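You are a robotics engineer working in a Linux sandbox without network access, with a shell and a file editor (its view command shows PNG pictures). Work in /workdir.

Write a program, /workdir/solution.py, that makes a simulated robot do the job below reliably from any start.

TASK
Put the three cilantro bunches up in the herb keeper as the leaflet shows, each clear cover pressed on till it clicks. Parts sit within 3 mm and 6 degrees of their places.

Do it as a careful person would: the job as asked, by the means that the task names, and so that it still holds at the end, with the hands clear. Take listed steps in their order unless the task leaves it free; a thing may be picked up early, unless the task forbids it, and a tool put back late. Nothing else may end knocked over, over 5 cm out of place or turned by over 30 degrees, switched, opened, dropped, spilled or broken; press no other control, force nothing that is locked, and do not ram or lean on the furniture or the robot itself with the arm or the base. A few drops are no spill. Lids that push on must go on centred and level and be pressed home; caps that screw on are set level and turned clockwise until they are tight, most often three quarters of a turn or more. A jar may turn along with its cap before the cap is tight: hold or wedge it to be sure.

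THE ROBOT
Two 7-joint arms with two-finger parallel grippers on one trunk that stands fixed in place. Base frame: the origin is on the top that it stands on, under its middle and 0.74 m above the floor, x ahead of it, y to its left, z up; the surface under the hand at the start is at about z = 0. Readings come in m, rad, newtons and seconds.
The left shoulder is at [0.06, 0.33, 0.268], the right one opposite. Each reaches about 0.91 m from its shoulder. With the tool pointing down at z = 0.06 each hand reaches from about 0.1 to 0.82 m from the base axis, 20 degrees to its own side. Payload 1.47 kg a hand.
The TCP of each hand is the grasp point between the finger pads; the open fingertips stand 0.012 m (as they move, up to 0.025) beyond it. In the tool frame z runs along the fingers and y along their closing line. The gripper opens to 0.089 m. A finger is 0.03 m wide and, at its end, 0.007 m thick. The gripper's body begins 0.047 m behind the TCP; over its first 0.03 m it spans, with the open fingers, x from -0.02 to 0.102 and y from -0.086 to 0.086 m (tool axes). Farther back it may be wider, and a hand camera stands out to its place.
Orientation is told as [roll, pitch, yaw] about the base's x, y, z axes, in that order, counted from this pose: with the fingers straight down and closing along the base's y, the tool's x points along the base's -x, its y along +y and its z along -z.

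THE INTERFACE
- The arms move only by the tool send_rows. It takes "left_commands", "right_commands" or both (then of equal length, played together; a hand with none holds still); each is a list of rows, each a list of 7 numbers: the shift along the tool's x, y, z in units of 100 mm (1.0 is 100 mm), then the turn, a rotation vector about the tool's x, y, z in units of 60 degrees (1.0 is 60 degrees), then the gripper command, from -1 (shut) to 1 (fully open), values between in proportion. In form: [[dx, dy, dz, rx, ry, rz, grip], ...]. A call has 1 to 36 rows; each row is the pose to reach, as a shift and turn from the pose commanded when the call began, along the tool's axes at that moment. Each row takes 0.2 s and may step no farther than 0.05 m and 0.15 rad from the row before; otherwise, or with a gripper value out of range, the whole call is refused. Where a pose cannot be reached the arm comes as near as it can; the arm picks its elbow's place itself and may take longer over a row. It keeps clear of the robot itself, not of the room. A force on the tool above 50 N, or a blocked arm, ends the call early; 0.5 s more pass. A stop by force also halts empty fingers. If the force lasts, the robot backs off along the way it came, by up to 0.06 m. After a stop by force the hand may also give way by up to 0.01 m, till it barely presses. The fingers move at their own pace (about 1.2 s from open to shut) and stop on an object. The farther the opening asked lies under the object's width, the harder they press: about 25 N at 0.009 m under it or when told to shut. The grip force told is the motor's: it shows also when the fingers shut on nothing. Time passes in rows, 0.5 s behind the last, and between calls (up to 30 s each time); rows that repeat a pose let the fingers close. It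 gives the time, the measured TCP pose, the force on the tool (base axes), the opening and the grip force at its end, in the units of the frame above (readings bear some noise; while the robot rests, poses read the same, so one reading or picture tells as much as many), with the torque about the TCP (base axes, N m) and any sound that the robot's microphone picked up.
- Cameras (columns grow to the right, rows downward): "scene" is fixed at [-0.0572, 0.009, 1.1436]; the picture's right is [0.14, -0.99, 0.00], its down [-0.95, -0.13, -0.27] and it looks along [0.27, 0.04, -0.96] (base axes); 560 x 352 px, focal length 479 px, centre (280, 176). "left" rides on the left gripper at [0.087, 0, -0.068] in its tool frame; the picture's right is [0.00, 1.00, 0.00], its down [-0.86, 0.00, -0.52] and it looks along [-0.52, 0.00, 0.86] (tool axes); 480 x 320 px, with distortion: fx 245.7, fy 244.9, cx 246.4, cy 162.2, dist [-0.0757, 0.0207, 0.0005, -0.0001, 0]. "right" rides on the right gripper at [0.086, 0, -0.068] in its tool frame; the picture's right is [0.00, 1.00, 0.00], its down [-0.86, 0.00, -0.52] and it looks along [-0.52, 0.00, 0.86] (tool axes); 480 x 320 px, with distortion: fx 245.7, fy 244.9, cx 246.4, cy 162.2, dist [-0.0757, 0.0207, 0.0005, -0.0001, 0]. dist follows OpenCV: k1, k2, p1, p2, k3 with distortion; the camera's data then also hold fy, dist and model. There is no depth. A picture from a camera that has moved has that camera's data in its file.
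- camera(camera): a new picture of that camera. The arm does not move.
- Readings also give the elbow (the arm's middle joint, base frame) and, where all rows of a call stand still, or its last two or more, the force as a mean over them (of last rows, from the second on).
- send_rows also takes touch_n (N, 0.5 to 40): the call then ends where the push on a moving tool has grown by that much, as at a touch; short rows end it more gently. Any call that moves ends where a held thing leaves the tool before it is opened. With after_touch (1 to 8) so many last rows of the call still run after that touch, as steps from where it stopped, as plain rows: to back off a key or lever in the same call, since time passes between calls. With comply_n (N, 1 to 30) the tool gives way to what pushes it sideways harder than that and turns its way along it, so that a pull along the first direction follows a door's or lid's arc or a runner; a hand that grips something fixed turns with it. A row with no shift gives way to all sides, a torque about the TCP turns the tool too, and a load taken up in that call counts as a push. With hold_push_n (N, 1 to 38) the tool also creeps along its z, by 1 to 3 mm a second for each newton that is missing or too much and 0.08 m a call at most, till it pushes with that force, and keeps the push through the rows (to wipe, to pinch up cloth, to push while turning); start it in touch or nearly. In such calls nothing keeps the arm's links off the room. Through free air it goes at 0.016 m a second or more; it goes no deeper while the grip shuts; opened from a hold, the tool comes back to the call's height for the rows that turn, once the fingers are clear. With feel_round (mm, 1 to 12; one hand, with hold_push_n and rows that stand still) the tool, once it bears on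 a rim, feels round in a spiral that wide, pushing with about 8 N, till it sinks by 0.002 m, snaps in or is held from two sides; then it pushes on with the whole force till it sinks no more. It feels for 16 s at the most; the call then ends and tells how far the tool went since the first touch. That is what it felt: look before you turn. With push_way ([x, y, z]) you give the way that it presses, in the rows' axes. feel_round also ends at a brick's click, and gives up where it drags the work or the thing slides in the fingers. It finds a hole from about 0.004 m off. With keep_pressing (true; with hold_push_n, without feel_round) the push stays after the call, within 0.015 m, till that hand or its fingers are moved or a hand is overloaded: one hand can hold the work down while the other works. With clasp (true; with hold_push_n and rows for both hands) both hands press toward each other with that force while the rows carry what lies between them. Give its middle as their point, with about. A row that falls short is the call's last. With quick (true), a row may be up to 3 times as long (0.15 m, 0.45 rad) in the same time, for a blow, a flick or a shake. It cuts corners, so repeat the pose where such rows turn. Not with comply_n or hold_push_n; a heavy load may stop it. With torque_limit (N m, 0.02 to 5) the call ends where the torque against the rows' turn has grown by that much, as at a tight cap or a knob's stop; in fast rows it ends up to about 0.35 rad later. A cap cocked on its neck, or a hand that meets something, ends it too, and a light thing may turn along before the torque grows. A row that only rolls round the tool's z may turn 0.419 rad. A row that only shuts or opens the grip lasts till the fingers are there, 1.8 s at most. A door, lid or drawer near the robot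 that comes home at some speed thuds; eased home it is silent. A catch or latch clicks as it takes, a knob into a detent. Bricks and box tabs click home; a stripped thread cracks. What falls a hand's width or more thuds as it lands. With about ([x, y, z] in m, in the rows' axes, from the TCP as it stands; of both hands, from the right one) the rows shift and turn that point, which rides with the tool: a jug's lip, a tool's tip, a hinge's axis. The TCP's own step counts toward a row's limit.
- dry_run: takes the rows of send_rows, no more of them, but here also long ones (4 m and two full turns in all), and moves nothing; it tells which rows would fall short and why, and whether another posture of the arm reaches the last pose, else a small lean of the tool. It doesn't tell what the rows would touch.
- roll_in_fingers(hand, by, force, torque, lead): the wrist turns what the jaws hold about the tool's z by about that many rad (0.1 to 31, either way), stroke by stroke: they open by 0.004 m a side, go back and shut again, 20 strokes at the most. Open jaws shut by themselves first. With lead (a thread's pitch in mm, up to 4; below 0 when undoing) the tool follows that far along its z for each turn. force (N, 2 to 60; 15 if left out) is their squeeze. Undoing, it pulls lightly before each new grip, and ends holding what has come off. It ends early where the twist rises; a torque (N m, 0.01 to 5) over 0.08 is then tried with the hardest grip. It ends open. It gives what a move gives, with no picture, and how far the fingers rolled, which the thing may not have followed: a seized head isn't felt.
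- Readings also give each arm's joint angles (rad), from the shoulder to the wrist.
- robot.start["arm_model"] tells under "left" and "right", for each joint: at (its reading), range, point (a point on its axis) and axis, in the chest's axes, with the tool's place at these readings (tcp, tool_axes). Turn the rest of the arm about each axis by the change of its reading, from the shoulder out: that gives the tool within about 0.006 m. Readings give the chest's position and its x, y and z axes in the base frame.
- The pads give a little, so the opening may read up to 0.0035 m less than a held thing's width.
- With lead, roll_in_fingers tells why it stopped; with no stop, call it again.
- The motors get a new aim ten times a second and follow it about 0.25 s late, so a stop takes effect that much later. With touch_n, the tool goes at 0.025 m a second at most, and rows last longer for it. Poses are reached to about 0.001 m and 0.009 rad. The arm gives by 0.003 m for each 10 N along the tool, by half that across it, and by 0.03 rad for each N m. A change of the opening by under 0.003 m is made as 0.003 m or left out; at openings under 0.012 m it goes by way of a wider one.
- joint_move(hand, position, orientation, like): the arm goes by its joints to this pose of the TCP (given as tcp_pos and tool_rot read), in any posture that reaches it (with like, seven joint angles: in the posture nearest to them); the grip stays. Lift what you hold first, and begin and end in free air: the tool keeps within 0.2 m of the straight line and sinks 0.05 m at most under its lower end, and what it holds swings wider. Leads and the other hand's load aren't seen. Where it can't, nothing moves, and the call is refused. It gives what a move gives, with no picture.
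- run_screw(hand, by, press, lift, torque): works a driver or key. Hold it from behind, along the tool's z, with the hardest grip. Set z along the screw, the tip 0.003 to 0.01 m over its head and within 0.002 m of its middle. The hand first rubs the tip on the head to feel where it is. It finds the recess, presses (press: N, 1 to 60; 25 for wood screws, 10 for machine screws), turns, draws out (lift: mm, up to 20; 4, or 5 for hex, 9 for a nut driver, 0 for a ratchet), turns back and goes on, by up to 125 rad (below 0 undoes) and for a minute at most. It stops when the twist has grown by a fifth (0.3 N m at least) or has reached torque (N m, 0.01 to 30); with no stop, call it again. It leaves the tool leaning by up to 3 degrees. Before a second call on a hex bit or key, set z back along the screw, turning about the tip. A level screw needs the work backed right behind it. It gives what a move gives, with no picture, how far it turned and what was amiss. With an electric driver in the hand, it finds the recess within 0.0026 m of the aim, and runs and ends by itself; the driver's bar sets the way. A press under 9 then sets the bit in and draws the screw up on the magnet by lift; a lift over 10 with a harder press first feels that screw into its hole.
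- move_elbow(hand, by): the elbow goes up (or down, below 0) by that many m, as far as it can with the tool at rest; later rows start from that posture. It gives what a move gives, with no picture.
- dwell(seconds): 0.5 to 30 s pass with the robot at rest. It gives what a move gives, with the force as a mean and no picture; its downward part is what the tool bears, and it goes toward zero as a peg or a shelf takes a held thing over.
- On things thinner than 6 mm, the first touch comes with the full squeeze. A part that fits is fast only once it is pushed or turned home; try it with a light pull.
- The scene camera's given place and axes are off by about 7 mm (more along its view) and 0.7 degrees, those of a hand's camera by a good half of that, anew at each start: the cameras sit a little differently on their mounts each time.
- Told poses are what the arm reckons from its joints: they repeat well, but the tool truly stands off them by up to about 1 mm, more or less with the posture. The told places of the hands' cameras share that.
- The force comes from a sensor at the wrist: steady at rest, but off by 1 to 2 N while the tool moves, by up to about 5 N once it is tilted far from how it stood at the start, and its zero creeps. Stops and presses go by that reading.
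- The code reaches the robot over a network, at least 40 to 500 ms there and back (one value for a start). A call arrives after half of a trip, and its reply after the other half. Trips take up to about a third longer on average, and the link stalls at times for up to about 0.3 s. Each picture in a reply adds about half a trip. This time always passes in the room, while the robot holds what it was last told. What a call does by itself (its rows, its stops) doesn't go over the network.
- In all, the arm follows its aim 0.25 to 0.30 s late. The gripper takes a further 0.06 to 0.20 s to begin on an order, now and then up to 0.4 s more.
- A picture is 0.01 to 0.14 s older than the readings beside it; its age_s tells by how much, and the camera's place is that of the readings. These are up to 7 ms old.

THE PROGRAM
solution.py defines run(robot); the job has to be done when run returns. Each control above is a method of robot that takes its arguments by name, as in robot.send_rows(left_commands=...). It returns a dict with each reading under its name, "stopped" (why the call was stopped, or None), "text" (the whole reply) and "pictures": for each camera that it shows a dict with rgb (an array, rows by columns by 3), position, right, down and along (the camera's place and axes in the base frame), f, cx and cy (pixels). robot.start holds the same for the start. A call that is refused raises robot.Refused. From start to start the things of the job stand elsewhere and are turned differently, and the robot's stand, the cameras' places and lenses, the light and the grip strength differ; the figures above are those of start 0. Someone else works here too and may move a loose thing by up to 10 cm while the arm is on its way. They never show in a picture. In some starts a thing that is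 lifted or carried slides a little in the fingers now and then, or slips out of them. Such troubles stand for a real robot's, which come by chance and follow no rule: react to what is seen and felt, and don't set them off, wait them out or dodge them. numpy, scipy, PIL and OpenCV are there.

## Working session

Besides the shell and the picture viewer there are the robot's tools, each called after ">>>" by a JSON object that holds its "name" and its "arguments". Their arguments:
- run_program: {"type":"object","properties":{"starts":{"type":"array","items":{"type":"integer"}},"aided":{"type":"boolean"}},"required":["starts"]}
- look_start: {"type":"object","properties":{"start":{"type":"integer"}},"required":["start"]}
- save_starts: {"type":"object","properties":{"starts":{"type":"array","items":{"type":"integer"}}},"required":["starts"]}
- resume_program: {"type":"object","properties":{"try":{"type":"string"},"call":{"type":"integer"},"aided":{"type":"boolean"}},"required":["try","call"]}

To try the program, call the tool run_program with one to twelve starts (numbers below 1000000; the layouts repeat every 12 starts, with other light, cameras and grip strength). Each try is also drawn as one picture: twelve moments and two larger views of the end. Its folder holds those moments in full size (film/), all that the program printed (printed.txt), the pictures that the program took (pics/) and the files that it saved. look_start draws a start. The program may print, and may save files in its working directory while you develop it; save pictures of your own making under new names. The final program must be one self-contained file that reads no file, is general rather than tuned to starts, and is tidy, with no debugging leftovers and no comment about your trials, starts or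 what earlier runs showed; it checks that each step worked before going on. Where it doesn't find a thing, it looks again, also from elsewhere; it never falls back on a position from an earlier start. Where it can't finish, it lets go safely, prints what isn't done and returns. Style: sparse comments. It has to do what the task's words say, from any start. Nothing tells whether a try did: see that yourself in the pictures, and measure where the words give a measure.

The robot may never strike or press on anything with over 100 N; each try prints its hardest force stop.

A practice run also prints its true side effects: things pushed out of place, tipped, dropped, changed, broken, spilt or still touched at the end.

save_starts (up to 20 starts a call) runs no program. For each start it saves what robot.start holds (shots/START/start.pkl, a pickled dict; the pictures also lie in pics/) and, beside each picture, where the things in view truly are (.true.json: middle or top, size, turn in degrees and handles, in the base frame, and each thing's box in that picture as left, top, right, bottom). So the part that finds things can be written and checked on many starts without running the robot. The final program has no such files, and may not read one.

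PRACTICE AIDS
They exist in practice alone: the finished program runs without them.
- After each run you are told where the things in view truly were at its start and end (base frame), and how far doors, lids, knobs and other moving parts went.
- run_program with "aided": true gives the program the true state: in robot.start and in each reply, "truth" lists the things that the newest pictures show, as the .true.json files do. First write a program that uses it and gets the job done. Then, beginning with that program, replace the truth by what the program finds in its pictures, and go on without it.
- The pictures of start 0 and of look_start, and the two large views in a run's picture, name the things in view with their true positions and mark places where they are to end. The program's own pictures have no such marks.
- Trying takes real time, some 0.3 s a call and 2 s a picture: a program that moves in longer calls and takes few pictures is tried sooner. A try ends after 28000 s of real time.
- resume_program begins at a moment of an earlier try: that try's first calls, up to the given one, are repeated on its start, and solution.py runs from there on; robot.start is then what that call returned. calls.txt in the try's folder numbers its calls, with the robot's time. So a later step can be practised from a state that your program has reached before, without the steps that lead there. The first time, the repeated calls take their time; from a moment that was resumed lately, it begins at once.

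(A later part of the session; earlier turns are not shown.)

```bash
cd /workdir; cat src/f_shapes.py
```

```text
# ---------------------------------------------------------------- the parts

class Shape:
    """A solid of revolution. Its section runs from the bottom up the outside and down the inside, in mm."""

    GRAIN = 0.00025

    def __init__(self, section, middle):
        self.section = (np.array(section, float) - [0, middle]) / 1000
        self.radius, self.low, self.high = self.section[:, 0].max(), self.section[:, 1].min(), self.section[:, 1].max()
        self.ahead = np.roll(self.section, -1, 0)
        self.face = unit((self.ahead - self.section) @ [[0, -1], [1, 0]])
        self.corner = unit(self.face + np.roll(self.face, 1, 0))
        cells = np.round((self.section - [0, self.low]) / self.GRAIN).astype(np.int32) + [0, 4]
        self.solid = cv2.fillPoly(np.zeros(cells.max(0)[::-1] + 4, np.float32), [cells], 1)

    def contains(self, points):
        cells = np.stack([np.hypot(points[..., 0], points[..., 1]), points[..., 2] - self.low], -1) / self.GRAIN
        return sample(self.solid, cells + [0, 4]) > 0.5

    def edges(self, eye, outline_only, step=0.004):
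        """Points and tangents of the edges seen from an eye; on the outline they run so that the solid is inside."""
        curves, bearing, distance = [], np.arctan2(eye[1], eye[0]), np.hypot(eye[0], eye[1])
        for (r, h), (r2, h2), face, corner in zip(self.section, self.ahead, self.face, self.corner):
            if r > 0:
                points, tangents = circle(r, h, int(2 * np.pi * r / step) + 4)
                curves.append((points, tangents, np.cross(tangents, Z) * corner[0] + corner[1] * Z))
            graze = (r - face[1] * (eye[2] - h) / face[0]) / distance if face[0] > 0.3 else 2
            for side in (1, -1) if abs(graze) < 1 else ():
                out = heading(bearing + side * np.arccos(graze))
                points, tangents = line(out * r + h * Z, out * r2 + h2 * Z, int(abs(h2 - h) / step * 1.5))
                curves.append((points, tangents, out * face[0] + face[1] * Z + 0 * points))
        points, tangents, outward = joined(curves)
        ray = unit(eye - points)
        reach = np.arange(0.0005, min(self.high - self.low + 2 * self.radius, 0.08), 0.001)[:, None, None] * ray
        keep = ~self.contains(points + 0.0006 * outward + reach).any(0)
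        if outline_only:
            keep &= ~self.contains(points + 0.0006 * outward - reach).any(0)
        flip = np.sign((np.cross(ray, tangents) * outward).sum(-1, keepdims=True))
        return points[keep], (tangents * flip)[keep]


class Kind:
    """A kind of part. Sizes are given in mm from its lower end and kept in m from its centre.

    Its shape shows in the map named by colour, and finely in the one named by edge. Rods (from, to, radius) enclose
    it. Holds are (height, width) of the places to grip, the best first; the fingers are asked to close by pinch more
    than the width. Seat is the z of its lower end when put up."""

    def __init__(self, name, colour, edge, centre, section, rods, holds, seat, pinch=9, lean=0.0, inset=0.0025,
                 least_met=0.52):
        self.name, self.colour, self.edge, self.inset, self.least_met = name, colour, edge, inset, least_met
        self.shape, self.pinch, self.lean = Shape(section, centre), pinch / 1000, lean
        self.rods = (np.array(rods, float) - [centre, centre, 0]) / 1000
        self.holds = (np.array(holds, float) - [centre, 0]) / 1000
        self.low, self.high = self.rods[:, 0].min(), self.rods[:, 1].max()
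        self.seat = (seat + centre) / 1000


CUP = Kind("cup", "pale", "rgb", 29,
           section=[(0, 0), (23, 0), (24, 1), (24, 41), (28, 43), (28, 48), (24, 48), (24, 58), (21.6, 58), (20.6, 4),
                    (0, 4)],
           rods=[(0, 58, 24), (42, 48, 28)], holds=[(45.5, 56), (20, 48), (10, 48)], seat=14)
HOLDER = Kind("stem holder", "emerald", "rgb", 18,
              section=[(7.2, 0), (19.7, 0), (20.3, 26), (23.4, 26), (23.4, 36), (16.3, 36), (7.2, 26)],
              rods=[(0, 26, 20.3), (26, 36, 23.4)], holds=[(31, 47)], seat=46)
BUNCH = Kind("bunch", "green", "greenness", 62, section=[(0, 0), (5.8, 0), (5.8, 58.5), (0, 58.5)],
             rods=[(0, 67, 6), (67, 81, 9), (81, 144, 21)], holds=[(52, 11.7), (45, 11.7)], seat=18,
             pinch=2.9, lean=1.2)  # the stems bruise in a firmer grip
COVER = Kind("cover", "ring", "greenness", 3.5, section=[(27, 0), (28, 0), (28, 7), (27, 7)],
             rods=[(0, 106, 28), (106, 112, 24)], holds=[(72, 55), (88, 55), (56, 55), (40, 55)], seat=62,
             inset=0.001, least_met=0.42)
KINDS = (CUP, HOLDER, BUNCH, COVER)
GLASS = Shape([(0, 7), (27.5, 7), (27.5, 103), (20, 112), (0, 112)], 3.5)
LEAVES = Shape([(0, 83), (12, 83), (18, 92), (18, 135), (12, 142), (0, 142)], 62)


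class Part:
    """A part with its pose, how well that fitted the pictures, and those pictures."""

    def __init__(self, kind, centre, axis, met=1.0, views=()):
        self.kind, self.centre, self.axis, self.met, self.views = kind, centre, unit(axis), met, list(views)

    def at(self, height):
        return self.centre + height * self.axis

    def matches(self, other, distance, angle):
        return norm(self.centre - other.centre) < distance and angle_between(self.axis, other.axis) < angle

    def rods(self):
        return [Rod(self.at(a), self.at(b), radius) for a, b, radius in self.kind.rods]

    def skin(self):
        """Points on the enclosing rods."""
        local = [circle(r, h, 8 if r > 0.01 else 3)[0] for a, b, r in self.kind.rods
                 for h in np.linspace(a, b, int((b - a) / 0.03) + 2)]
        return self.centre + np.vstack(local) @ frame_about(self.axis).T


class PartFit:
    """Edges of a part. Parameters: shifts along, and turns about the first two of, the given axes."""

    def __init__(self, shape, views, centre, axes):
        self.shape, self.views, self.centre, self.axes = shape, views, centre, axes

    def pose(self, x):
        return self.centre + self.axes @ x[:3], self.axes @ turn([x[3], x[4], 0])

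    def edges(self, x, channel):
        centre, R = self.pose(x)
        return [(view, *self.shape.edges((view.eye - centre) @ R, channel != "rgb")) for view in self.views]

    def place(self, x, view, local):
        centre, R = self.pose(x)
        return local @ R.T + centre


def fit_part(guess, views, reaches=(5, 4, 3), axes=None, spread=(.01, .01, .01, .3, .3)):
    kind = guess.kind
    model = PartFit(kind.shape, views, guess.centre, frame_about(guess.axis) if axes is None else axes)
    stages = [(kind.colour, reach) for reach in reaches] + [(kind.edge, reach) for reach in (2, 1.5, 1.5)]
    x, met = fit_edges(model, np.zeros(5), np.array(spread), stages)
    centre, R = model.pose(x)
    return Part(kind, centre, R[:, 2], met, views)


def directions(tilts, step):
    return np.vstack([heading(np.linspace(0, 2 * np.pi, max(1, round(360 * np.sin(t) / step)), endpoint=False))
                      * np.sin(t) + np.cos(t) * Z for t in np.radians(tilts)])


def contrast(shape, centre, axis, views, maps, shifts, inset, outset, cap=1.0):
    """By how much a map is higher just inside a shape's outline than outside, for each shift of the shape."""
    R, total, count = frame_about(axis), 0, 0
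    for view, colour in zip(views, maps):
        points, tangents = shape.edges((view.eye - centre) @ R, True, 0.007)
        uv, normal = view.normals(points @ R.T + centre, tangents @ R.T)
        normal *= view.focal[0] / norm(view.eye - centre)
        uv = uv + (view.project(centre + shifts) - view.project(centre))[:, None]
        shown = sample(view.open, uv)
        step = sample(colour, uv - inset * normal) - sample(colour, uv + outset * normal)
        total += (np.clip(step / cap, -1, 1) * shown).sum(1)
        count += 0.8 * shown.sum(1) + 0.2 * len(points)
    return total / np.maximum(count, 1)


def outline_guesses(kind, views, spot, axes, shifts):
    """For each axis the place near a spot that suits the kind's colour best; the best guess first."""
    maps = [cv2.GaussianBlur(getattr(view, kind.colour), (0, 0), 1) for view in views]
    guesses = []
    for axis in axes:
        score = contrast(kind.shape, spot, axis, views, maps, shifts, kind.inset, 0.0035)
        guesses.append(Part(kind, spot + shifts[score.argmax()], axis, score.max()))
    return sorted(guesses, key=lambda part: -part.met)


def rest_patterns(kind):
    """Ways in which a part may rest, as (height of its centre, axes to try, pattern for probe)."""
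    if kind is COVER:
        poses = [(z, a) for z in (0.028, 0.036) for a in directions([90], 15)[:12]] + [(0.004, Z), (0.012, Z)]
        return [(z, [a], [("ring", circle(0.028, 0, 24)[0] @ frame_about(a).T + z * Z, 1)]) for z, a in poses]
    if kind is BUNCH:
        stems = np.linspace(-0.05, -0.01, 8)[:, None]
        return [(z, [a], [("green", stems * a + z * Z, 0.5), ("band", np.array([z * Z]), 0.5)]
                 + [("green", stems * a + side * np.cross(a, Z) + z * Z, -0.25) for side in (0.016, -0.016)])
                for z in (0.016, 0.028) for a in directions([90], 10)]
    core, around = circle(0.012, 0, 8)[0], circle(0.05, 0, 16)[0]
    return [(z, directions([0, 22, 88, 180], 20), [(kind.colour, core + z * Z, 1), (kind.colour, around + z * Z, -0.7)])
            for z in (0.024, 0.036)]


def glass_side(cover, views):
    """The cover with its axis toward where the glass tints the wood, and how clear that was."""
    maps = [cv2.blur(view.blueness, (3, 3)) for view in views]
    tint = [contrast(GLASS, cover.centre, way * cover.axis, views, maps, np.zeros((1, 3)), 0.007, 0.004, 0.1)[0]
            for way in (1, -1)]
    way = np.sign(cover.axis[2]) if abs(cover.axis[2]) > 0.7 else np.sign(tint[0] - tint[1])
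    return Part(COVER, cover.centre, way * cover.axis, cover.met, views), max(tint)


def best_views(views, point, count=5):
    return sorted((view for view in views if view.sees(point)), key=lambda view: norm(view.eye - point))[:count]


def colour_match(part, views):
    """How well the pictures' colours bear a fitted part out."""
    kind = part.kind
    maps = [getattr(view, kind.colour) for view in views]
    match = contrast(kind.shape, part.centre, part.axis, views, maps, np.zeros((1, 3)), kind.inset, 0.0035)[0]
    if kind is BUNCH:
        match = min(match, np.mean([sample(view.band, view.project(part.centre)) for view in views]))
    return match


def confirm(part, views, **options):
    """The part fitted afresh to these views, or None if they don't show it about there."""
    part = fit_part(part, views, **options)
    match = colour_match(part, views)
    log("confirm", part.kind.name, part.centre, part.axis, len(views), "met", part.met, match)
    return part if part.met > 0.85 * part.kind.least_met and (match > 0.15 or part.met > 0.58) else None


def held_part(guess, views):
    """The part in the hand that took the first view. It may have slid or turned between the flat pads."""
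    p, R = views[0].p, views[0].R
    ticks = np.arange(-5, 6) * 0.003
    shifts = grid(ticks, [0.0], ticks) @ R.T
    slid = max((outline_guesses(guess.kind, views, p + S @ (guess.centre - p), [S @ guess.axis], shifts)[0]
                for S in turn(np.outer(np.radians(np.arange(-40, 41, 5)), R[:, 1]))), key=lambda part: part.met)
    loose = 1.0 if len(views) > 1 else 0.2
    fits = [fit_part(part, views, axes=frame_about(part.axis, R[:, 1]), spread=(.0007, .005, .005, .15 * loose, .012))
            for part in (guess, slid)]
    part = fits[int(fits[1].met > fits[0].met + 0.06)]
    log("held fits", fits[0].met, fits[1].met, (fits[1].centre - fits[0].centre) * 1000, colour_match(part, views))
    return part if part.met > 0.7 * part.kind.least_met else None


def leaning_bunch(upright, views):
    """A bunch that stands in its holder, where it may lean a little; its met tells how clearly the leaves show."""
    maps = [cv2.blur(view.leafy, (3, 3)) for view in views]
    axes, pivot = directions([0, 3.5, 7], 2.5), upright.at(-0.027)
    scores = np.array([contrast(LEAVES, pivot + 0.027 * axis, axis, views, maps, np.zeros((1, 3)), 0.004, 0.004)[0]
                       for axis in axes])
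    axis = unit(np.exp((scores - scores.max()) / 0.015) @ axes)
    log("lean", axis, scores.max(), scores.min())
    return Part(BUNCH, pivot + 0.027 * axis, axis, scores.max())


def identify(kind, views, spot, axes):
    """The part that lies at a spot, if there is one."""
    ticks = np.arange(-3, 4) * 0.003
    guesses = outline_guesses(kind, views, spot, axes, grid(ticks, ticks, ticks[1:-1]))
    if guesses[0].met < 0.1:
        return None
    unlike = []
    for guess in guesses:
        if len(unlike) < 4 and all(guess.axis @ other.axis < 0.85 for other in unlike):
            unlike.append(guess)
    part = max((fit_part(guess, views) for guess in unlike), key=lambda part: part.met + 0.04 * part.axis[2])
    match, tint = colour_match(part, views), 1.0
    if kind is COVER:
        part, tint = glass_side(part, views)
    log("identify", kind.name, part.centre, part.axis, len(views), guesses[0].met, "met", part.met, match, tint)
    fair = part.met > kind.least_met or (part.met > 0.75 * kind.least_met and part.met + match > 1)
    return part if fair and match > 0.2 and tint > 0.12 else None


def find_parts(kind, views, low, high, solids, wanted):
    """Loose parts of a kind between two corners of the table, outside the given solids."""
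    rests = rest_patterns(kind)
    places, scores = probe(views, low, high, 0.004, [pattern for _, _, pattern in rests])
    spots, score = places + np.array([z for z, _, _ in rests])[scores.argmax(0), None] * Z, scores.max(0)
    score[clearance(solids, spots[:, None], 0.0) < 0.004] = 0
    parts = []
    for _ in range(wanted + 10):
        i = score.argmax()
        if len(parts) == wanted or score[i] < 0.12:
            break
        seen = best_views(views, spots[i])
        part = identify(kind, seen, spots[i], rests[scores[:, i].argmax()][1]) if len(seen) > 1 else None
        if (part and 0 < part.centre[2] < 0.08 and clearance(solids, part.skin(), 0.0) > -0.012
                and not any(part.matches(other, 0.012, 0.5) for other in parts)):
            parts.append(part)
            solids = solids + part.rods()
            score[clearance(part.rods(), spots[:, None], 0.0) < (0.002 if kind is COVER else 0.015)] = 0
        score[norm(spots - spots[i]) < 0.022] = 0
    return parts
```

```bash
cd /workdir; cat src/g_plan.py src/h_scene.py
```

```text
# ---------------------------------------------------------------- planning grasps

CLUTTER_TOP = 0.135  # no loose part reaches higher
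ROLLS = np.radians(np.arange(0, 360, 10))


class Grip:
    """A part as it sits between the fingers, in the tool frame."""

    def __init__(self, held, width, cost=0.0):
        self.held, self.width, self.cost = held, width, cost

    def tool_poses(self, part, rolls):
        R = frame_about(part.axis) @ rot_z(rolls) @ frame_about(self.held.axis, Y).T
        return part.centre - R @ self.held.centre, R

    def nearest_pose(self, part, R):
        """The tool pose for having the part there that is turned least from R."""
        R = swing(R @ self.held.axis, part.axis) @ R
        return part.centre - R @ self.held.centre, R

    def part(self, p, R):
        return Part(self.held.kind, p + R @ self.held.centre, R @ self.held.axis)

    def drop(self, top):
        """How far above its seat the part has to be let go for the fingers to stay above top."""
        kind = self.held.kind
        fingers = hand_balls(self.width, True)
        fingers = fingers[clearance(self.held.rods(), fingers[:, None, :3], fingers[:, 3:]) < 0.012]
        reach = ((fingers[:, :3] - self.held.centre) @ self.held.axis - fingers[:, 3]).min()
        return max(top + 0.002 - kind.seat - reach, 0) if kind in (HOLDER, BUNCH) else 0.0

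    def load(self):
        skin = self.held.skin()
        return np.c_[skin, np.zeros(len(skin))]


def list_grips(kind):
    """Grips that leave the hand clear of the part, the surest first. Lean is the tool's angle to the part's axis."""
    grips = []
    for rank, (height, width) in enumerate(kind.holds):
        hand = hand_balls(width + 0.004, fine=True)
        for lean in np.radians([0] + [way * a for a in (15, 30, 45, 55, 65, 75, 90, 105, 120, 135) for way in (1, -1)]):
            axis = np.array([np.sin(lean), 0, -np.cos(lean)])
            for depth in (0.017, 0.012, 0.008, 0.005):
                held = Part(kind, (finger_tip(width) - depth) * Z - height * axis, axis)
                margin = np.where(hand[:, 2] > -0.02, 0.0, 0.005)
                if clearance(held.rods(), hand[:, :3], hand[:, 3] + margin) > 0:
                    cost = 0.3 * rank + 0.7 * (abs(lean) - kind.lean) ** 2 + (0.017 - depth) ** 2 * 8000
                    cost += 0.25 * (lean > 0.6)  # the camera would not see the lower end
                    grips.append(Grip(held, width, cost))
    return sorted(grips, key=lambda grip: grip.cost)


def near(obstacles, point, reach):
    return [obstacle for obstacle in obstacles if obstacle.distance(point[None])[0] < reach]


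def hand_gaps(obstacles, p, R, balls):
    """Clearance of the hand; its body, which is known less well than the fingers, is taken to be larger."""
    return clearance(obstacles, tool_points(p, R, balls), balls[:, 3] + np.where(balls[:, 2] < -0.04, 0.004, 0))


def straight(a, b):
    return np.linspace(a, b, int(norm(b - a) / 0.035) + 2)[1:]


def tightness(gap, wanted):
    return np.maximum(1 - gap / wanted, 0) ** 2


def lowest(p, R, balls):
    return (tool_points(p, R, balls)[..., 2] - balls[:, 3]).min(-1)


def best_postures(arm, space, R, stops):
    """Postures at the first stop from which the tool can go straight through the others, and their costs."""
    first = all_postures(arm.side, stops[0], R, 36)
    gap = np.minimum(space.gaps(first)[0], 0.05) if len(first) else np.zeros(0)
    cost = 0.12 * norm(first - arm.q) + 0.1 * np.abs(first[:, 1] - 0.2) + tightness(gap, 0.05)
    keep = np.argsort(cost + 99 * (gap < 0.012))[:min(14, (gap >= 0.012).sum())]
    first, gap, q = first[keep], gap[keep], first[keep]
    for p in np.vstack([straight(a, b) for a, b in zip(stops, stops[1:])] + [np.zeros((0, 3))]):
        if not len(q):
            break
        after = follow(arm.side, q, p, R)
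        keep = within_limits(after, 0.15) & (np.abs(after - q).max(-1) < 0.35)
        first, q = first[keep], after[keep]
        gap = np.minimum(gap[keep], space.gaps(q)[0]) if len(q) else gap[keep]
    first, gap = first[gap > 0.01], gap[gap > 0.01]
    cost = 0.12 * norm(first - arm.q) + 1.5 * tightness(gap, 0.045) + tightness(np.abs(np.sin(first[:, 5])), 0.3)
    return first[np.argsort(cost)], np.sort(cost)


class Approach:
    """The tool, turned as R, goes from start to p and on to end; postures are those that the arm may start in."""

    def __init__(self, cost, postures, R, start, p, end, opening):
        self.cost, self.postures, self.R, self.opening = cost, postures, R, opening
        self.start, self.p, self.end = start, p, end


def passes(obstacles, a, b, R, balls):
    return hand_gaps(obstacles, np.linspace(a, b, int(norm(b - a) / 0.012) + 2), R, balls).min() > 0.0005


def back_off(obstacles, p, R, balls):
    """A place behind p on the tool's axis, above all loose parts if that can be."""
    needed = (CLUTTER_TOP - lowest(p, R, balls)) / max(-R[2, 2], 0.3)
    for length in np.unique(np.clip([needed, 0.7 * needed, 0], 0.06, 0.15))[::-1]:
        start = p - length * R[:, 2]
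        if hand_gaps(obstacles, start, R, balls) > 0.006 and passes(obstacles, p, start, R, balls):
            return start
    return None


class Moves:
    """The ways for an arm to have a part at some pose in some grip: one for each roll about the part's axis."""

    def __init__(self, arm, others, part, grip):
        self.arm, self.others, self.part, self.grip = arm, others, part, grip
        self.close_by = near(others, part.centre, 0.35)
        p, R = grip.tool_poses(part, ROLLS)
        usable = (R[:, 2, 2] < 0.05) & (np.abs(R[:, 2, 1]) < 0.6)
        self.p, self.R = p[usable], R[usable]
        self.costs = (0.25 * angle_between(self.R[:, :, 0], arm.R[:, 0]) / np.pi + 0.3 * (1 + self.R[:, 2, 2])
                      + 3 * self.R[:, 2, 1] ** 2)

    def gaps(self, opening, obstacles):
        gaps, open_ = np.full(len(self.p), -1.0), np.isfinite(self.costs)
        if open_.any():
            gaps[open_] = hand_gaps(obstacles, self.p[open_], self.R[open_], hand_balls(opening, True))
        return gaps

    def bound(self):
        return self.costs.min(initial=np.inf)

    def best(self):
        space = Space(self.arm.side, self.others, hand_balls(0.07))
        best, found = None, 0
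        for i in np.argsort(self.costs)[:18]:
            if not np.isfinite(self.costs[i]) or found == 4 or (best and self.costs[i] + 0.15 >= best.cost):
                break
            stops = self.stops(i)
            postures, extra = best_postures(self.arm, space, self.R[i], stops) if stops else ((), ())
            found += len(extra) > 0
            if len(extra) and (best is None or self.costs[i] + extra[0] < best.cost):
                best = Approach(self.costs[i] + extra[0], postures, self.R[i], *stops, self.openings[i])
        return best


class Pick(Moves):
    """Going to a part along the tool's axis and lifting it."""

    def __init__(self, arm, others, part, grip):
        super().__init__(arm, others, part, grip)
        around = near(self.close_by, part.centre, 0.22)
        shut = self.gaps(grip.width, around)
        self.costs[shut < 0.001] = np.inf
        openings = np.minimum(grip.width + np.array([0.024, 0.016, 0.010]), FULL_OPENING)
        gaps = np.array([np.minimum(shut, self.gaps(opening, around + part.rods())) for opening in openings])
        costs = np.where(gaps > 0.001, 1.5 * tightness(gaps, 0.009), np.inf)
        self.openings, self.costs = openings[costs.argmin(0)], self.costs + costs.min(0)

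    def stops(self, i):
        p, R = self.p[i], self.R[i]
        start = back_off(self.close_by + self.part.rods(), p, R, hand_balls(self.openings[i], True))
        if start is None:
            return None
        balls = np.vstack([hand_balls(self.grip.width, True), self.grip.load() - [0, 0, 0, 0.008]])
        rise = np.clip(CLUTTER_TOP + 0.008 - lowest(p, R, balls), 0.04, 0.15)
        in_the_way = [solid for solid in self.close_by if hand_gaps([solid], p, R, balls) > 0.0005]
        ways = [Z] + [unit(Z + lean * a) for lean in (0.4, 0.9) for a in (-R[:, 2], *directions([90], 45))]
        for end in [p + length * way for length in (rise, 0.06) for way in ways]:
            if hand_gaps(self.close_by, end, R, balls) > 0.012 and passes(in_the_way, p, end, R, balls):
                return start, p, end
        return None


class Put(Moves):
    """Lowering a held part to its goal from a height of lead above it, and drawing back."""

    def __init__(self, arm, others, goal, grip, lead):
        super().__init__(arm, others, goal, grip)
        self.lead, self.opening = lead, min(grip.width + 0.014, FULL_OPENING)
        self.openings = np.full(len(self.p), self.opening)
        around = near(self.close_by, goal.centre, 0.22)
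        gaps = np.minimum(self.gaps(grip.width + 0.003, around), self.gaps(self.opening, around))
        if goal.kind is COVER:  # it starts off centre, over the leaning bunch
            gaps = np.minimum(gaps, hand_gaps(around, self.p + 0.075 * Z, self.R, hand_balls(grip.width)) - 0.008)
        self.costs += np.where(gaps > 0.0005, 1.5 * tightness(gaps, 0.012), np.inf)

    def stops(self, i):
        p, R = self.p[i], self.R[i]
        start = p + self.lead * Z
        end = back_off(self.close_by + self.part.rods(), p, R, hand_balls(self.opening, True))
        free = end is not None and passes(self.close_by, p, start, R, hand_balls(self.grip.width + 0.003, True))
        return (start, p, end) if free else None


def plan_transfer(arm, part, obstacles, put_for, limit=8.0):
    """The best (cost, grip, pick, put) under a limit for taking a part to a goal; put_for gives a grip's Put."""
    queue = [(grip.cost + 0.5, k, grip, None, None) for k, grip in enumerate(GRIPS[part.kind])]
    best, tried = None, 0
    while queue and queue[0][0] < (best[0] - 0.5 if best else limit) and tried < (5 if best else 30):
        _, k, grip, pick, put = heapq.heappop(queue)
        if pick is None:
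            pick = Pick(arm, obstacles, part, grip)
            if pick.bound() < limit:
                put = put_for(grip)
                heapq.heappush(queue, (grip.cost + pick.bound() + put.bound(), k, grip, pick, put))
            continue
        tried += 1
        pick = pick.best()
        put = pick and put.best()
        if put and grip.cost + pick.cost + put.cost < (best[0] if best else limit):
            best = (grip.cost + pick.cost + put.cost, grip, pick, put)
    return best


GRIPS = {kind: list_grips(kind) for kind in KINDS}


# ---------------------------------------------------------------- what is where

class Scene:
    """All that is known of the table. Each slot lists the kinds of the parts that are put up in it."""

    def __init__(self, keeper, views, scene_eye):
        self.keeper, self.scene_eye = keeper, scene_eye
        self.loose, self.boards, self.rails = [], [], []
        self.slots, self.clicked = [[], [], []], set()
        self.measure_room(views, 0.02)

    def measure_room(self, views, margin):
        self.easel = Easel(views, margin)
        self.edges = table_edge(views, 1), table_edge(views, -1)
        log("room", self.easel.pose, self.easel.met, np.array(self.edges))

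    def measure_boards(self, views):
        y = self.keeper.pose[1]
        herbs = find_board(views, HERB_BOARD, (y - 0.42, y - 0.15))
        self.boards = [find_board(views, CUP_BOARD, (y + 0.15, y + 0.42)), herbs]
        self.rails = [Box(herbs.centre - 0.107 * herbs.R[:, 0], herbs.R, (0.007, 0.112, 0.022))]

    def fixtures(self):
        left, right = self.edges
        level = np.eye(3)
        return [Box((0, right - 0.5, 0), level, (2, 0.5, 2)),
                Box((0, left + 0.502, COUNTER_TOP - 0.018), level, (2, 0.5, 0.02)),
                Box((0, left + 0.58, 0), level, (2, 0.5, COUNTER_TOP + 0.11)),
                Rod((0, 0, 0), (0, 0, 0.25), 0.08), Rod((0, 0, 0.1), (-0.12, 0, 1), 0.05),
                Balls(self.scene_eye[None], 0.09), self.easel, self.keeper.box()] + self.rails

    def goal(self, kind, slot, keeper=None):
        return Part(kind, (keeper or self.keeper).socket(slot) + kind.seat * Z, Z)

    def put_up(self):
        return [self.goal(kind, slot) for slot, kinds in enumerate(self.slots) for kind in kinds]

    def part_solids(self, without=None):
        return [rod for part in self.loose + self.put_up() if part is not without for rod in part.rods()]

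    def solids(self, without=None):
        return [Box((0, 0, -0.5), np.eye(3), (2, 2, 0.5))] + self.boards + self.fixtures() + self.part_solids(without)

    def loose_parts(self, kind):
        return [part for part in self.loose if part.kind is kind]

    def open_slots(self, kind):
        return [slot for slot in (1, 0, 2) if len(self.slots[slot]) == KINDS.index(kind)]

    def top(self, slot):
        return max([BASE_TOP] + [kind.seat + kind.high for kind in self.slots[slot]])

    def missing(self, kind):
        return 3 - sum(part.kind is kind for part in self.loose + self.put_up())

    def update(self, views):
        """Checks the loose parts that these views show, and looks in them for the missing ones."""
        for part in list(self.loose):
            seen = [view for view in best_views(views, part.centre) if norm(view.eye - part.centre) < 0.42]
            if len(seen) > 1:
                self.loose.remove(part)
                again = confirm(part, seen)
                self.loose += [again] if again and again.met > part.kind.least_met else []
        for kind in KINDS:
            if self.missing(kind) > 0:
                self.loose += find_parts(kind, views, (0.0, self.edges[1]), (0.8, self.edges[0] + 0.01),
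                                         [self.easel, self.keeper.box()] + self.part_solids(), self.missing(kind))
        report(self)

    def is_seated(self, kind, slot, views):
        goal = self.goal(kind, slot)
        if kind is BUNCH:
            return leaning_bunch(goal, views).met > 0.22
        seen = confirm(goal, views, spread=(.003, .003, .003, .06, .06))
        report_part("put", seen or goal)
        return seen is not None and seen.matches(goal, 0.0045, 0.11)

    def review_slots(self, views):
        """Brings the slots into line with what these views of the keeper show."""
        for slot, kinds in enumerate(self.slots):
            after = KINDS[len(kinds):][:1]
            if after and self.missing(after[0]) > 0 and self.is_seated(after[0], slot, views):
                kinds.append(after[0])
            elif slot not in self.clicked:
                while kinds and not self.is_seated(kinds[-1], slot, views):
                    kinds.pop()
        log("slots", [len(kinds) for kinds in self.slots])

    def resting_places(self, part, near):
        """Poses for laying or standing a part where the table or a board is most open."""
        solids = self.fixtures() + self.part_solids(part)
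        spots = grid(np.arange(0.2, 0.6, 0.02), np.arange(self.edges[1] + 0.14, self.edges[0] - 0.14, 0.02), [0.0])
        room = np.minimum(clearance(solids, spots[:, None] + 0.02 * Z, 0.0), 0.12)
        for board in self.boards:
            outside = Box(board.centre, board.R, board.half + Z).distance(spots)
            spots[outside < 0, 2] = board.half[2]
            room = np.minimum(room, np.abs(outside) + 0.03)
        score = room - 0.12 * norm(spots - near)
        kind = part.kind
        for _ in range(3):
            spot = spots[score.argmax()]
            score[norm(spots - spot) < 0.08] = -1
            places = [Part(kind, spot + kind.rods[:, 2].max() * Z - (kind.low + kind.high) / 2 * way, way, 0.0)
                      for way in directions([90], 90)]
            places = ([] if kind is BUNCH else [Part(kind, spot - kind.low * Z, Z, 0.0)]) + places
            yield from (place for place in places if clearance(solids, place.skin(), 0.0) > 0.015)
```

```bash
cd /workdir; cat src/i_job.py
```

```text
# ---------------------------------------------------------------- the job

class Job:
    def __init__(self, robot):
        self.robot = robot
        self.left, self.right = self.arms = [Arm(robot, side) for side in SIDES]
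        self.scene = None
        self.round, self.doubted = 0, None

    def other(self, arm):
        return self.right if arm is self.left else self.left

    def obstacles(self, arm, without=None):
        return self.scene.solids(without) + [self.other(arm).body()]

    # ------------------------------------------------------------ moving through the air

    def travel(self, arm, postures):
        """Takes the arm to the first of these postures that there is a free way to, above the loose parts."""
        obstacles, balls = self.obstacles(arm), arm.balls(fine=True)
        for q in postures[:4]:
            floor = min(CLUTTER_TOP, lowest(arm.p, arm.R, balls), lowest(*tool_pose(arm.side, q), balls)) - 0.024
            way = Space(arm.side, obstacles + [Box((0, 0, 0), np.eye(3), (2, 2, floor))], balls).route(arm.q, q)
            if way is not None and all(arm.joint_line(step) for step in way):
                log("travel", arm.side, len(way), "miss", np.abs(arm.q - q).max(), "t", arm.reply["time_s"])
                return True
        if len(postures):
            log("no way", arm.side, len(postures))
        return False

    def travel_to_any(self, arm, poses, margin=0.025, also=()):
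        postures = np.vstack([all_postures(arm.side, p, R, 30) for p, R in poses])
        clutter = Box((0, 0, 0), np.eye(3), (2, 2, CLUTTER_TOP - 0.03))
        gap = Space(arm.side, self.obstacles(arm) + [clutter, *also], arm.balls()).gap(postures)
        cost = norm(postures - arm.q) + 3 * tightness(gap, 0.06)
        order = np.argsort(cost)
        return self.travel(arm, postures[order[gap[order] > margin]][::5])

    def park(self, arm):
        place = np.array([0.27, 0.34 * arm.outward, 0.42])
        if norm(arm.p - place) > 0.03:
            self.travel_to_any(arm, [(place, R @ DOWN) for R in rot_z(np.radians(np.arange(0, 360, 30)))], 0.035)
        if arm.asked < FULL_OPENING - 0.003 and not arm.grip:
            arm.set_opening(FULL_OPENING)

    def point_camera(self, arm, eye, target, downs=range(0, 360, 30)):
        """Aims the camera so that the target shows clear of the fingers; downs are headings for the picture's foot."""
        for lift in (0.0, 0.05, 0.1):
            poses = [arm.lens.tool_pose(eye + lift * Z, target, down) for down in heading(np.radians(downs))]
            if self.travel_to_any(arm, poses):
                return True
        return False

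    # ------------------------------------------------------------ looking

    def view(self, arm, focus):
        """A view from the arm's camera, without what the arms hide of things that are as far off as the focus."""
        view, other = View(arm.picture(), arm.lens).hide_fingers(arm.opening), self.other(arm)
        hand = hand_balls(other.opening, True)
        hand = np.c_[tool_points(other.p, other.R, hand), hand[:, 3] + 0.001]
        view.hide_balls(np.vstack([arm.links()[LINK_FRAME < 5], other.links(), hand]), norm(focus - view.eye) + 0.03)
        return view

    def first_look(self):
        pictures = self.robot.start["pictures"]
        overview = View(pictures["scene"], Lens(pictures["scene"]))
        pose, match = find_keeper(overview, (0.35, 0.0), (0.16, 0.24), np.radians(np.arange(-90, 90, 6)))
        log("keeper", pose, match)
        views = [overview] + [View(pictures[arm.side], arm.lens).hide_fingers(arm.opening) for arm in self.arms]
        self.scene = Scene(Keeper(pose), views, overview.eye)

    def calibrate(self, arm):
        """Fits the arm's camera to the empty base, seen from all round; returns those views."""
        keeper, pictures = self.scene.keeper, []
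        for x, y, z, down in ((-0.09, 0, 0.22, 0), (0, 0.09, 0.23, -90), (0, -0.09, 0.23, 90), (0.04, 0, 0.32, 0)):
            eye = keeper.centre + [x, y * arm.outward, z]
            if self.point_camera(arm, eye, keeper.centre + BASE_TOP * Z, down * arm.outward + np.arange(-30, 31, 15)):
                pictures.append(arm.picture())
        if len(pictures) < 2:
            raise Trouble("the keeper base can't be looked at")
        pose, match = find_keeper(View(pictures[0], arm.lens), keeper.pose, (0.12, 0.12),
                                  keeper.pose[2] + np.radians(np.arange(-20, 21, 2)))
        log("keeper", pose, match)
        keeper.pose = pose
        calibrate(keeper, arm.lens, pictures)
        return [View(picture, arm.lens).hide_fingers(arm.opening) for picture in pictures]

    def arms_for(self, point):
        """Both arms, the one that is better placed for a point first."""
        return self.arms if point[1] > self.scene.keeper.pose[1] + 0.02 else self.arms[::-1]

    def look_around(self, spot, height=0.28):
        """Views of a spot on the table from three sides, other ones each time."""
        arm, other = self.arms_for(spot)
        self.park(other)
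        self.round += 1
        views = []
        for way in heading(np.radians(np.array([0, 120, 240]) + 50 * self.round)):
            eye = spot * [1, 1, 0] + 0.11 * way + height * Z
            eye[1] = np.clip(eye[1], self.scene.edges[1] + 0.1, self.scene.edges[0] - 0.06)
            if self.point_camera(arm, eye, spot):
                views.append(self.view(arm, spot))
        return views

    def survey(self, arm):
        y = self.scene.edges[arm is self.right] - 0.2 * arm.outward
        x = self.scene.keeper.pose[0]
        return [view for dx in (-0.1, 0.1) for view in self.look_around(np.array([x + dx, y, 0.02]), 0.32)]

    def get_to_know(self):
        self.first_look()
        self.park(self.left)
        views = self.calibrate(self.right) + self.survey(self.right)
        self.park(self.right)
        views += self.calibrate(self.left) + self.survey(self.left)
        self.scene.measure_room(views, 0.004)
        self.scene.measure_boards(views)
        self.scene.update(views)

    def search(self, kinds, near):
        """Looks over the table, from near outward, till no part of these kinds is missing."""
        left, right = self.scene.edges
        spots = grid([0.14, 0.36, 0.58], np.linspace(right + 0.13, left - 0.13, 4), [0.02])
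        for spot in [near * [1, 1, 0] + 0.02 * Z, *spots[np.argsort(norm(spots - near))]]:
            if not any(self.scene.missing(kind) for kind in kinds):
                break
            self.scene.update(self.look_around(spot))

    def look_closely(self, kind):
        """Makes sure of the loose parts of a kind that were seen poorly or only from afar."""
        for _ in range(3):
            vague = [part for part in self.scene.loose_parts(kind) if part.met < kind.least_met
                     or sum(norm(view.eye - part.centre) < 0.36 for view in part.views) < 2]
            if vague:
                self.scene.update(self.look_around(vague[0].centre))

    def review_keeper(self):
        scene = self.scene
        views = self.look_around(scene.keeper.centre + 0.07 * Z, 0.3)
        if len(views) < 2:
            return
        empty = scene.open_slots(CUP)
        if scene.keeper.refit(views, empty)[1] < 0.25:
            pose = find_keeper(views[0], scene.keeper.pose, (0.12, 0.12), np.radians(np.arange(-40, 41, 3)))[0]
            keeper, met = Keeper(pose).refit(views, empty, (8, 6, 4, 3, 2, 1.5), 0.01)
            scene.keeper = keeper if met > 0.35 else scene.keeper
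        scene.review_slots(views)
        scene.update(views)

    # ------------------------------------------------------------ taking a part

    def slot_put(self, arm, grip, slot, without=None):
        kind = grip.held.kind
        goal = self.scene.goal(kind, slot)
        goal.centre[2] += grip.drop(self.scene.top(slot))
        lead = self.scene.top(slot) + 0.045 - goal.at(kind.low)[2]
        return Put(arm, self.obstacles(arm, without), goal, grip, lead)

    def plan_to_slot(self, arm, part, slot, without, limit=6.0):
        self.park(self.other(arm))
        return plan_transfer(arm, part, self.obstacles(arm, without),
                             lambda grip: self.slot_put(arm, grip, slot, without), limit)

    def choose(self, kind):
        """The arm, loose part and slot that are easiest to bring together, with the plan for it."""
        usual = self.left if kind in (CUP, HOLDER) else self.right
        for arm in (usual, self.other(usual)):
            for slot in self.scene.open_slots(kind):
                best = None
                for part in self.scene.loose_parts(kind):
                    plan = self.plan_to_slot(arm, part, slot, part, best[3][0] - 0.3 if best else 6.0)
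                    best = (arm, part, slot, plan) if plan else best
                if best:
                    return best
        return None

    def take(self, arm, part, grip, pick):
        kind = part.kind
        log("take", arm.side, kind.name, part.centre, part.axis, "grip", grip.held.centre, grip.held.axis, "costs",
            grip.cost, pick.cost, "R", pick.R[:, 2], pick.R[:, 0])
        if arm.opening < pick.opening:
            arm.set_opening(pick.opening)
        if not self.travel(arm, pick.postures):
            raise Trouble(f"there is no way to the {kind.name}", part.centre)
        arm.set_opening(pick.opening)
        view = self.view(arm, part.centre)
        seen = confirm(part, [view], spread=(.003, .003, .003, .05, .05))
        if seen and seen.matches(part, 0.006, 0.15):
            seen = fit_part(part, [view] + part.views[:4], (3,))
        elif self.doubted is not None and norm(self.doubted - part.centre) < 0.004:
            seen = part
        else:
            self.doubted = part.centre
            raise Trouble(f"the {kind.name} is not where it was", part.centre)
        report_part("before", seen)
        p, R = grip.nearest_pose(seen, pick.R)
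        arm.move(p - 0.04 * R[:, 2], R, step=0.005, touch_n=4) or arm.creep(p)
        log("at part", (arm.p - p) * 1000, arm.force)
        if norm(arm.p - p) > 0.004 or not arm.shut_on(grip):
            arm.move(pick.start, pick.R, step=0.015)
            raise Trouble(f"the {kind.name} could not be gripped", part.centre)
        self.scene.loose.remove(part)
        if arm.move(p + pick.end - pick.p, R, step=0.012):
            raise Trouble(f"the {kind.name} could not be lifted", part.centre)
        log("lifted", arm.opening, arm.squeeze, arm.force)

    # ------------------------------------------------------------ laying a part down

    def resting_places(self, arm, part):
        return self.scene.resting_places(part, np.array([0.38, self.scene.keeper.pose[1] + 0.2 * arm.outward, 0]))

    def lay_down(self, arm, places):
        """Leaves the held part at the first of these places that can be reached."""
        for place in places:
            put = Put(arm, self.obstacles(arm), place, arm.grip, 0.11).best()
            if put and self.travel(arm, put.postures):
                log("lay down", place.centre, place.axis)
                arm.move(put.p + 0.03 * Z, put.R, step=0.005, touch_n=4) or arm.creep(put.p - 0.012 * Z)
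                arm.let_go(put)
                self.scene.loose.append(place)
                return
        raise Trouble(f"there is no place for the {arm.grip.held.kind.name}")

    def make_reachable(self, kind):
        """Moves a part that can't be put up from where it lies, or else one that hems it in, to an open place."""
        parts, slot = self.scene.loose_parts(kind), self.scene.open_slots(kind)[0]
        around = [other for other in self.scene.loose if other not in parts
                  and any(clearance(other.rods(), part.skin(), 0.0) < 0.05 for part in parts)]
        for part in parts + around:
            for arm in self.arms_for(part.centre):
                self.park(self.other(arm))
                obstacles = self.obstacles(arm, part)
                for place in self.resting_places(arm, part):
                    plan = plan_transfer(arm, part, obstacles, lambda grip: Put(arm, obstacles, place, grip, 0.11))
                    if plan and (part in around or self.plan_to_slot(arm, place, slot, part)):
                        self.take(arm, part, *plan[1:3])
                        return self.lay_down(arm, [place, *self.resting_places(arm, part)])
        raise Trouble(f"no {kind.name} can be reached", parts[0].centre)

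    # ------------------------------------------------------------ putting a part up

    def post_watcher(self, arm, put):
        """Brings the other arm's camera to where it sees the held part from the side; False if it can't."""
        watcher, held = self.other(arm), arm.grip.part(arm.p, arm.R)
        end = held.at(held.kind.low)
        down = follow(arm.side, arm.q, put.p, put.R)
        postures = [q for q in (down, follow(arm.side, down, put.end, put.R)) if np.isfinite(q).all()]
        ways = directions([50, 65], 14)
        hand, links = hand_balls(arm.opening), arm.links()
        blocking = [Balls(tool_points(arm.p, arm.R, hand), hand[:, 3]), Balls(links[:, :3], links[:, 3])]
        beside = [part for part in self.scene.put_up() if norm((part.centre - end)[:2]) > 0.04]
        blocking += self.scene.fixtures() + [rod for part in beside for rod in part.rods()]
        greens = [rod for part in beside if part.kind is BUNCH for rod in part.rods()]
        marks = [end, end - 0.075 * Z] if held.kind is COVER else [end + 0.01 * Z]
        rays = ways[:, None] * np.linspace(0.03, 0.28, 18)[:, None]
        sight = clearance(blocking, np.hstack([mark + rays for mark in marks]), 0.0)
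        behind = clearance(greens, marks[-1] - rays, 0.0)
        across = np.abs(unit(ways * [1, 1, 0]) @ arm.R[:, 1])
        cost = 1 - across + tightness(sight, 0.025) + 0.3 * tightness(np.maximum(behind, 0), 0.02) + 0.3 * ways[:, 2]
        cost += 0.15 * norm(end + 0.25 * ways - watcher.p)
        target = end - min(0.05, (end[2] - BASE_TOP) / 2) * Z
        for i in np.argsort(cost)[:24]:
            for distance in (0.23, 0.29):
                poses = [watcher.lens.tool_pose(end + distance * ways[i], target, down)
                         for down in heading(ROLLS[::3]) @ frame_about(ways[i]).T]
                if sight[i] > 0 and self.travel_to_any(watcher, poses, also=[arm.body(q) for q in postures]):
                    log("watcher", ways[i], distance, "across", across[i], "sight", sight[i], "behind", behind[i])
                    return True
        log("no watcher")
        return False

    def insert(self, arm, slot, put, views):
        """Lowers the held part into its slot; returns whether it got there."""
        scene, kind = self.scene, arm.grip.held.kind
        keeper, met = scene.keeper.refit(views, scene.open_slots(CUP))
        if met < 0.1 and len(views) > 1:
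            raise Trouble("the keeper base is not where it was")
        goal = scene.goal(kind, slot, keeper if met > 0.3 else None)
        goal.centre[2] += arm.grip.drop(scene.top(slot))
        p, R = arm.grip.nearest_pose(goal, put.R)
        rim = p + (scene.top(slot) - goal.at(kind.low)[2]) * Z
        aside = np.zeros(3)
        if kind is COVER:
            bunch = leaning_bunch(scene.goal(BUNCH, slot), views)
            report_part("leaning", bunch)
            aside = (bunch.at(BUNCH.high - 0.012) - goal.centre) * [1, 1, 0]
        if arm.move(rim + aside + 0.008 * Z, R, step=0.005, touch_n=4):
            return False
        if kind is COVER and (arm.creep(rim + aside - 0.02 * Z) > 0.004 or arm.creep(rim - 0.055 * Z) > 0.004):
            log("on leaves", (arm.p - rim) * 1000)
            return False
        short = arm.creep(p - (0.0 if kind is BUNCH else 0.002) * Z)
        log("down", (arm.p - p) * 1000, arm.force)
        if short > 0.007 and kind is not BUNCH:
            arm.push_down(8, rows=3, feel_round=4)
            short = arm.creep(np.r_[arm.p[:2], p[2] - 0.002]) if arm.p[2] > p[2] else 0
            log("down again", (arm.p - p) * 1000, arm.force)
        return short < 0.007

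    def put_up(self, arm, slot):
        scene, kind, watcher = self.scene, arm.grip.held.kind, self.other(arm)
        for _ in range(5):
            self.park(watcher)
            put = self.slot_put(arm, arm.grip, slot).best()
            if not put or not self.travel(arm, put.postures):
                raise Trouble(f"there is no way to the keeper with the {kind.name}")
            log("put", slot, put.cost, put.R[:, 2], put.R[:, 0])
            lookers = [arm, watcher] if self.post_watcher(arm, put) else [arm]
            guess = arm.grip.part(arm.p, arm.R)
            views = [self.view(looker, guess.centre) for looker in lookers]
            seen = held_part(guess, views) or guess
            arm.grip = Grip(Part(kind, (seen.centre - arm.p) @ arm.R, seen.axis @ arm.R), arm.grip.width)
            log("hold", (seen.centre - guess.centre) * 1000, np.degrees(angle_between(seen.axis, guess.axis)))
            report_part("held", seen)
            if not seen.matches(guess, 0.006, 0.1):
                continue
            if self.insert(arm, slot, put, views):
                break
            arm.move(np.r_[arm.p[:2], put.start[2]], step=0.01)
        else:
            raise Trouble(f"the {kind.name} does not go into its place")
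        if kind is COVER and (arm.push_down(12) or arm.push_down(20) or arm.push_down(32)):
            scene.clicked.add(slot)
        arm.let_go(put)
        goal = scene.goal(kind, slot)
        seated = scene.is_seated(kind, slot, [self.view(looker, goal.centre) for looker in lookers])
        if not seated and slot not in scene.clicked:
            raise Trouble(f"the {kind.name} is not seen in its place", goal.centre)
        scene.slots[slot].append(kind)

    def press_cover(self, slot):
        """Presses a cover home with the shut fingertips on its top."""
        arm, other = self.right, self.left
        self.park(other)
        top = self.scene.goal(COVER, slot).at(COVER.high) + finger_tip(0.0) * Z
        if not self.travel_to_any(arm, [(top + 0.06 * Z, R @ DOWN) for R in rot_z(ROLLS[::3])]):
            raise Trouble("there is no way to the cover's top")
        arm.set_opening(0.0)
        arm.move(top + 0.025 * Z, step=0.01)
        log("cover top", arm.creep(top - 0.006 * Z))
        if arm.push_down(12) or arm.push_down(20) or arm.push_down(32):
            self.scene.clicked.add(slot)
        arm.move(top + 0.06 * Z, step=0.015)
        self.view(arm, top)
        report_part("pressed", self.scene.goal(COVER, slot))

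    # ------------------------------------------------------------ the whole

    def bring(self, kind):
        self.look_closely(kind)
        if not self.scene.loose_parts(kind):
            raise Trouble(f"no {kind.name} is in sight", self.scene.keeper.centre)
        choice = self.choose(kind)
        if not choice:
            return self.make_reachable(kind)
        arm, part, slot, (_, grip, pick, _) = choice
        self.take(arm, part, grip, pick)
        self.put_up(arm, slot)

    def empty_hands(self):
        for arm in self.arms:
            arm.read(self.robot.dwell(seconds=0.5))
            if arm.grip:
                self.park(self.other(arm))
                self.lay_down(arm, self.resting_places(arm, arm.grip.held))

    def recover(self, trouble):
        """Empties the hands and finds out anew where things are."""
        self.empty_hands()
        keeper = self.scene.keeper.centre
        near = keeper if trouble.near is None else trouble.near
        if norm((near - keeper)[:2]) > 0.1:
            self.scene.update(self.look_around(near))
        if norm((near - keeper)[:2]) <= 0.1 or any(map(self.scene.missing, KINDS)):
            self.review_keeper()
        self.search(KINDS, near)

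    def work(self):
        self.get_to_know()
        scene = self.scene
        self.search(KINDS, scene.keeper.centre)
        tries, trouble = dict.fromkeys(KINDS, 0), None
        while kind := next((kind for kind in KINDS if scene.open_slots(kind) and tries[kind] < 10), None):
            tries[kind] += 1
            try:
                if trouble:
                    self.recover(trouble)
                if scene.open_slots(kind):
                    self.bring(kind)
                trouble = None
            except Trouble as error:
                log("TROUBLE", error, error.near)
                trouble = error
        self.empty_hands()
        for slot in range(3):
            if len(scene.slots[slot]) == len(KINDS) and slot not in scene.clicked:
                self.press_cover(slot)
        for arm in self.arms:
            self.park(arm)


def run(robot):
    try:
        Job(robot).work()
    except Trouble as trouble:
        print("Not done:", trouble)
```

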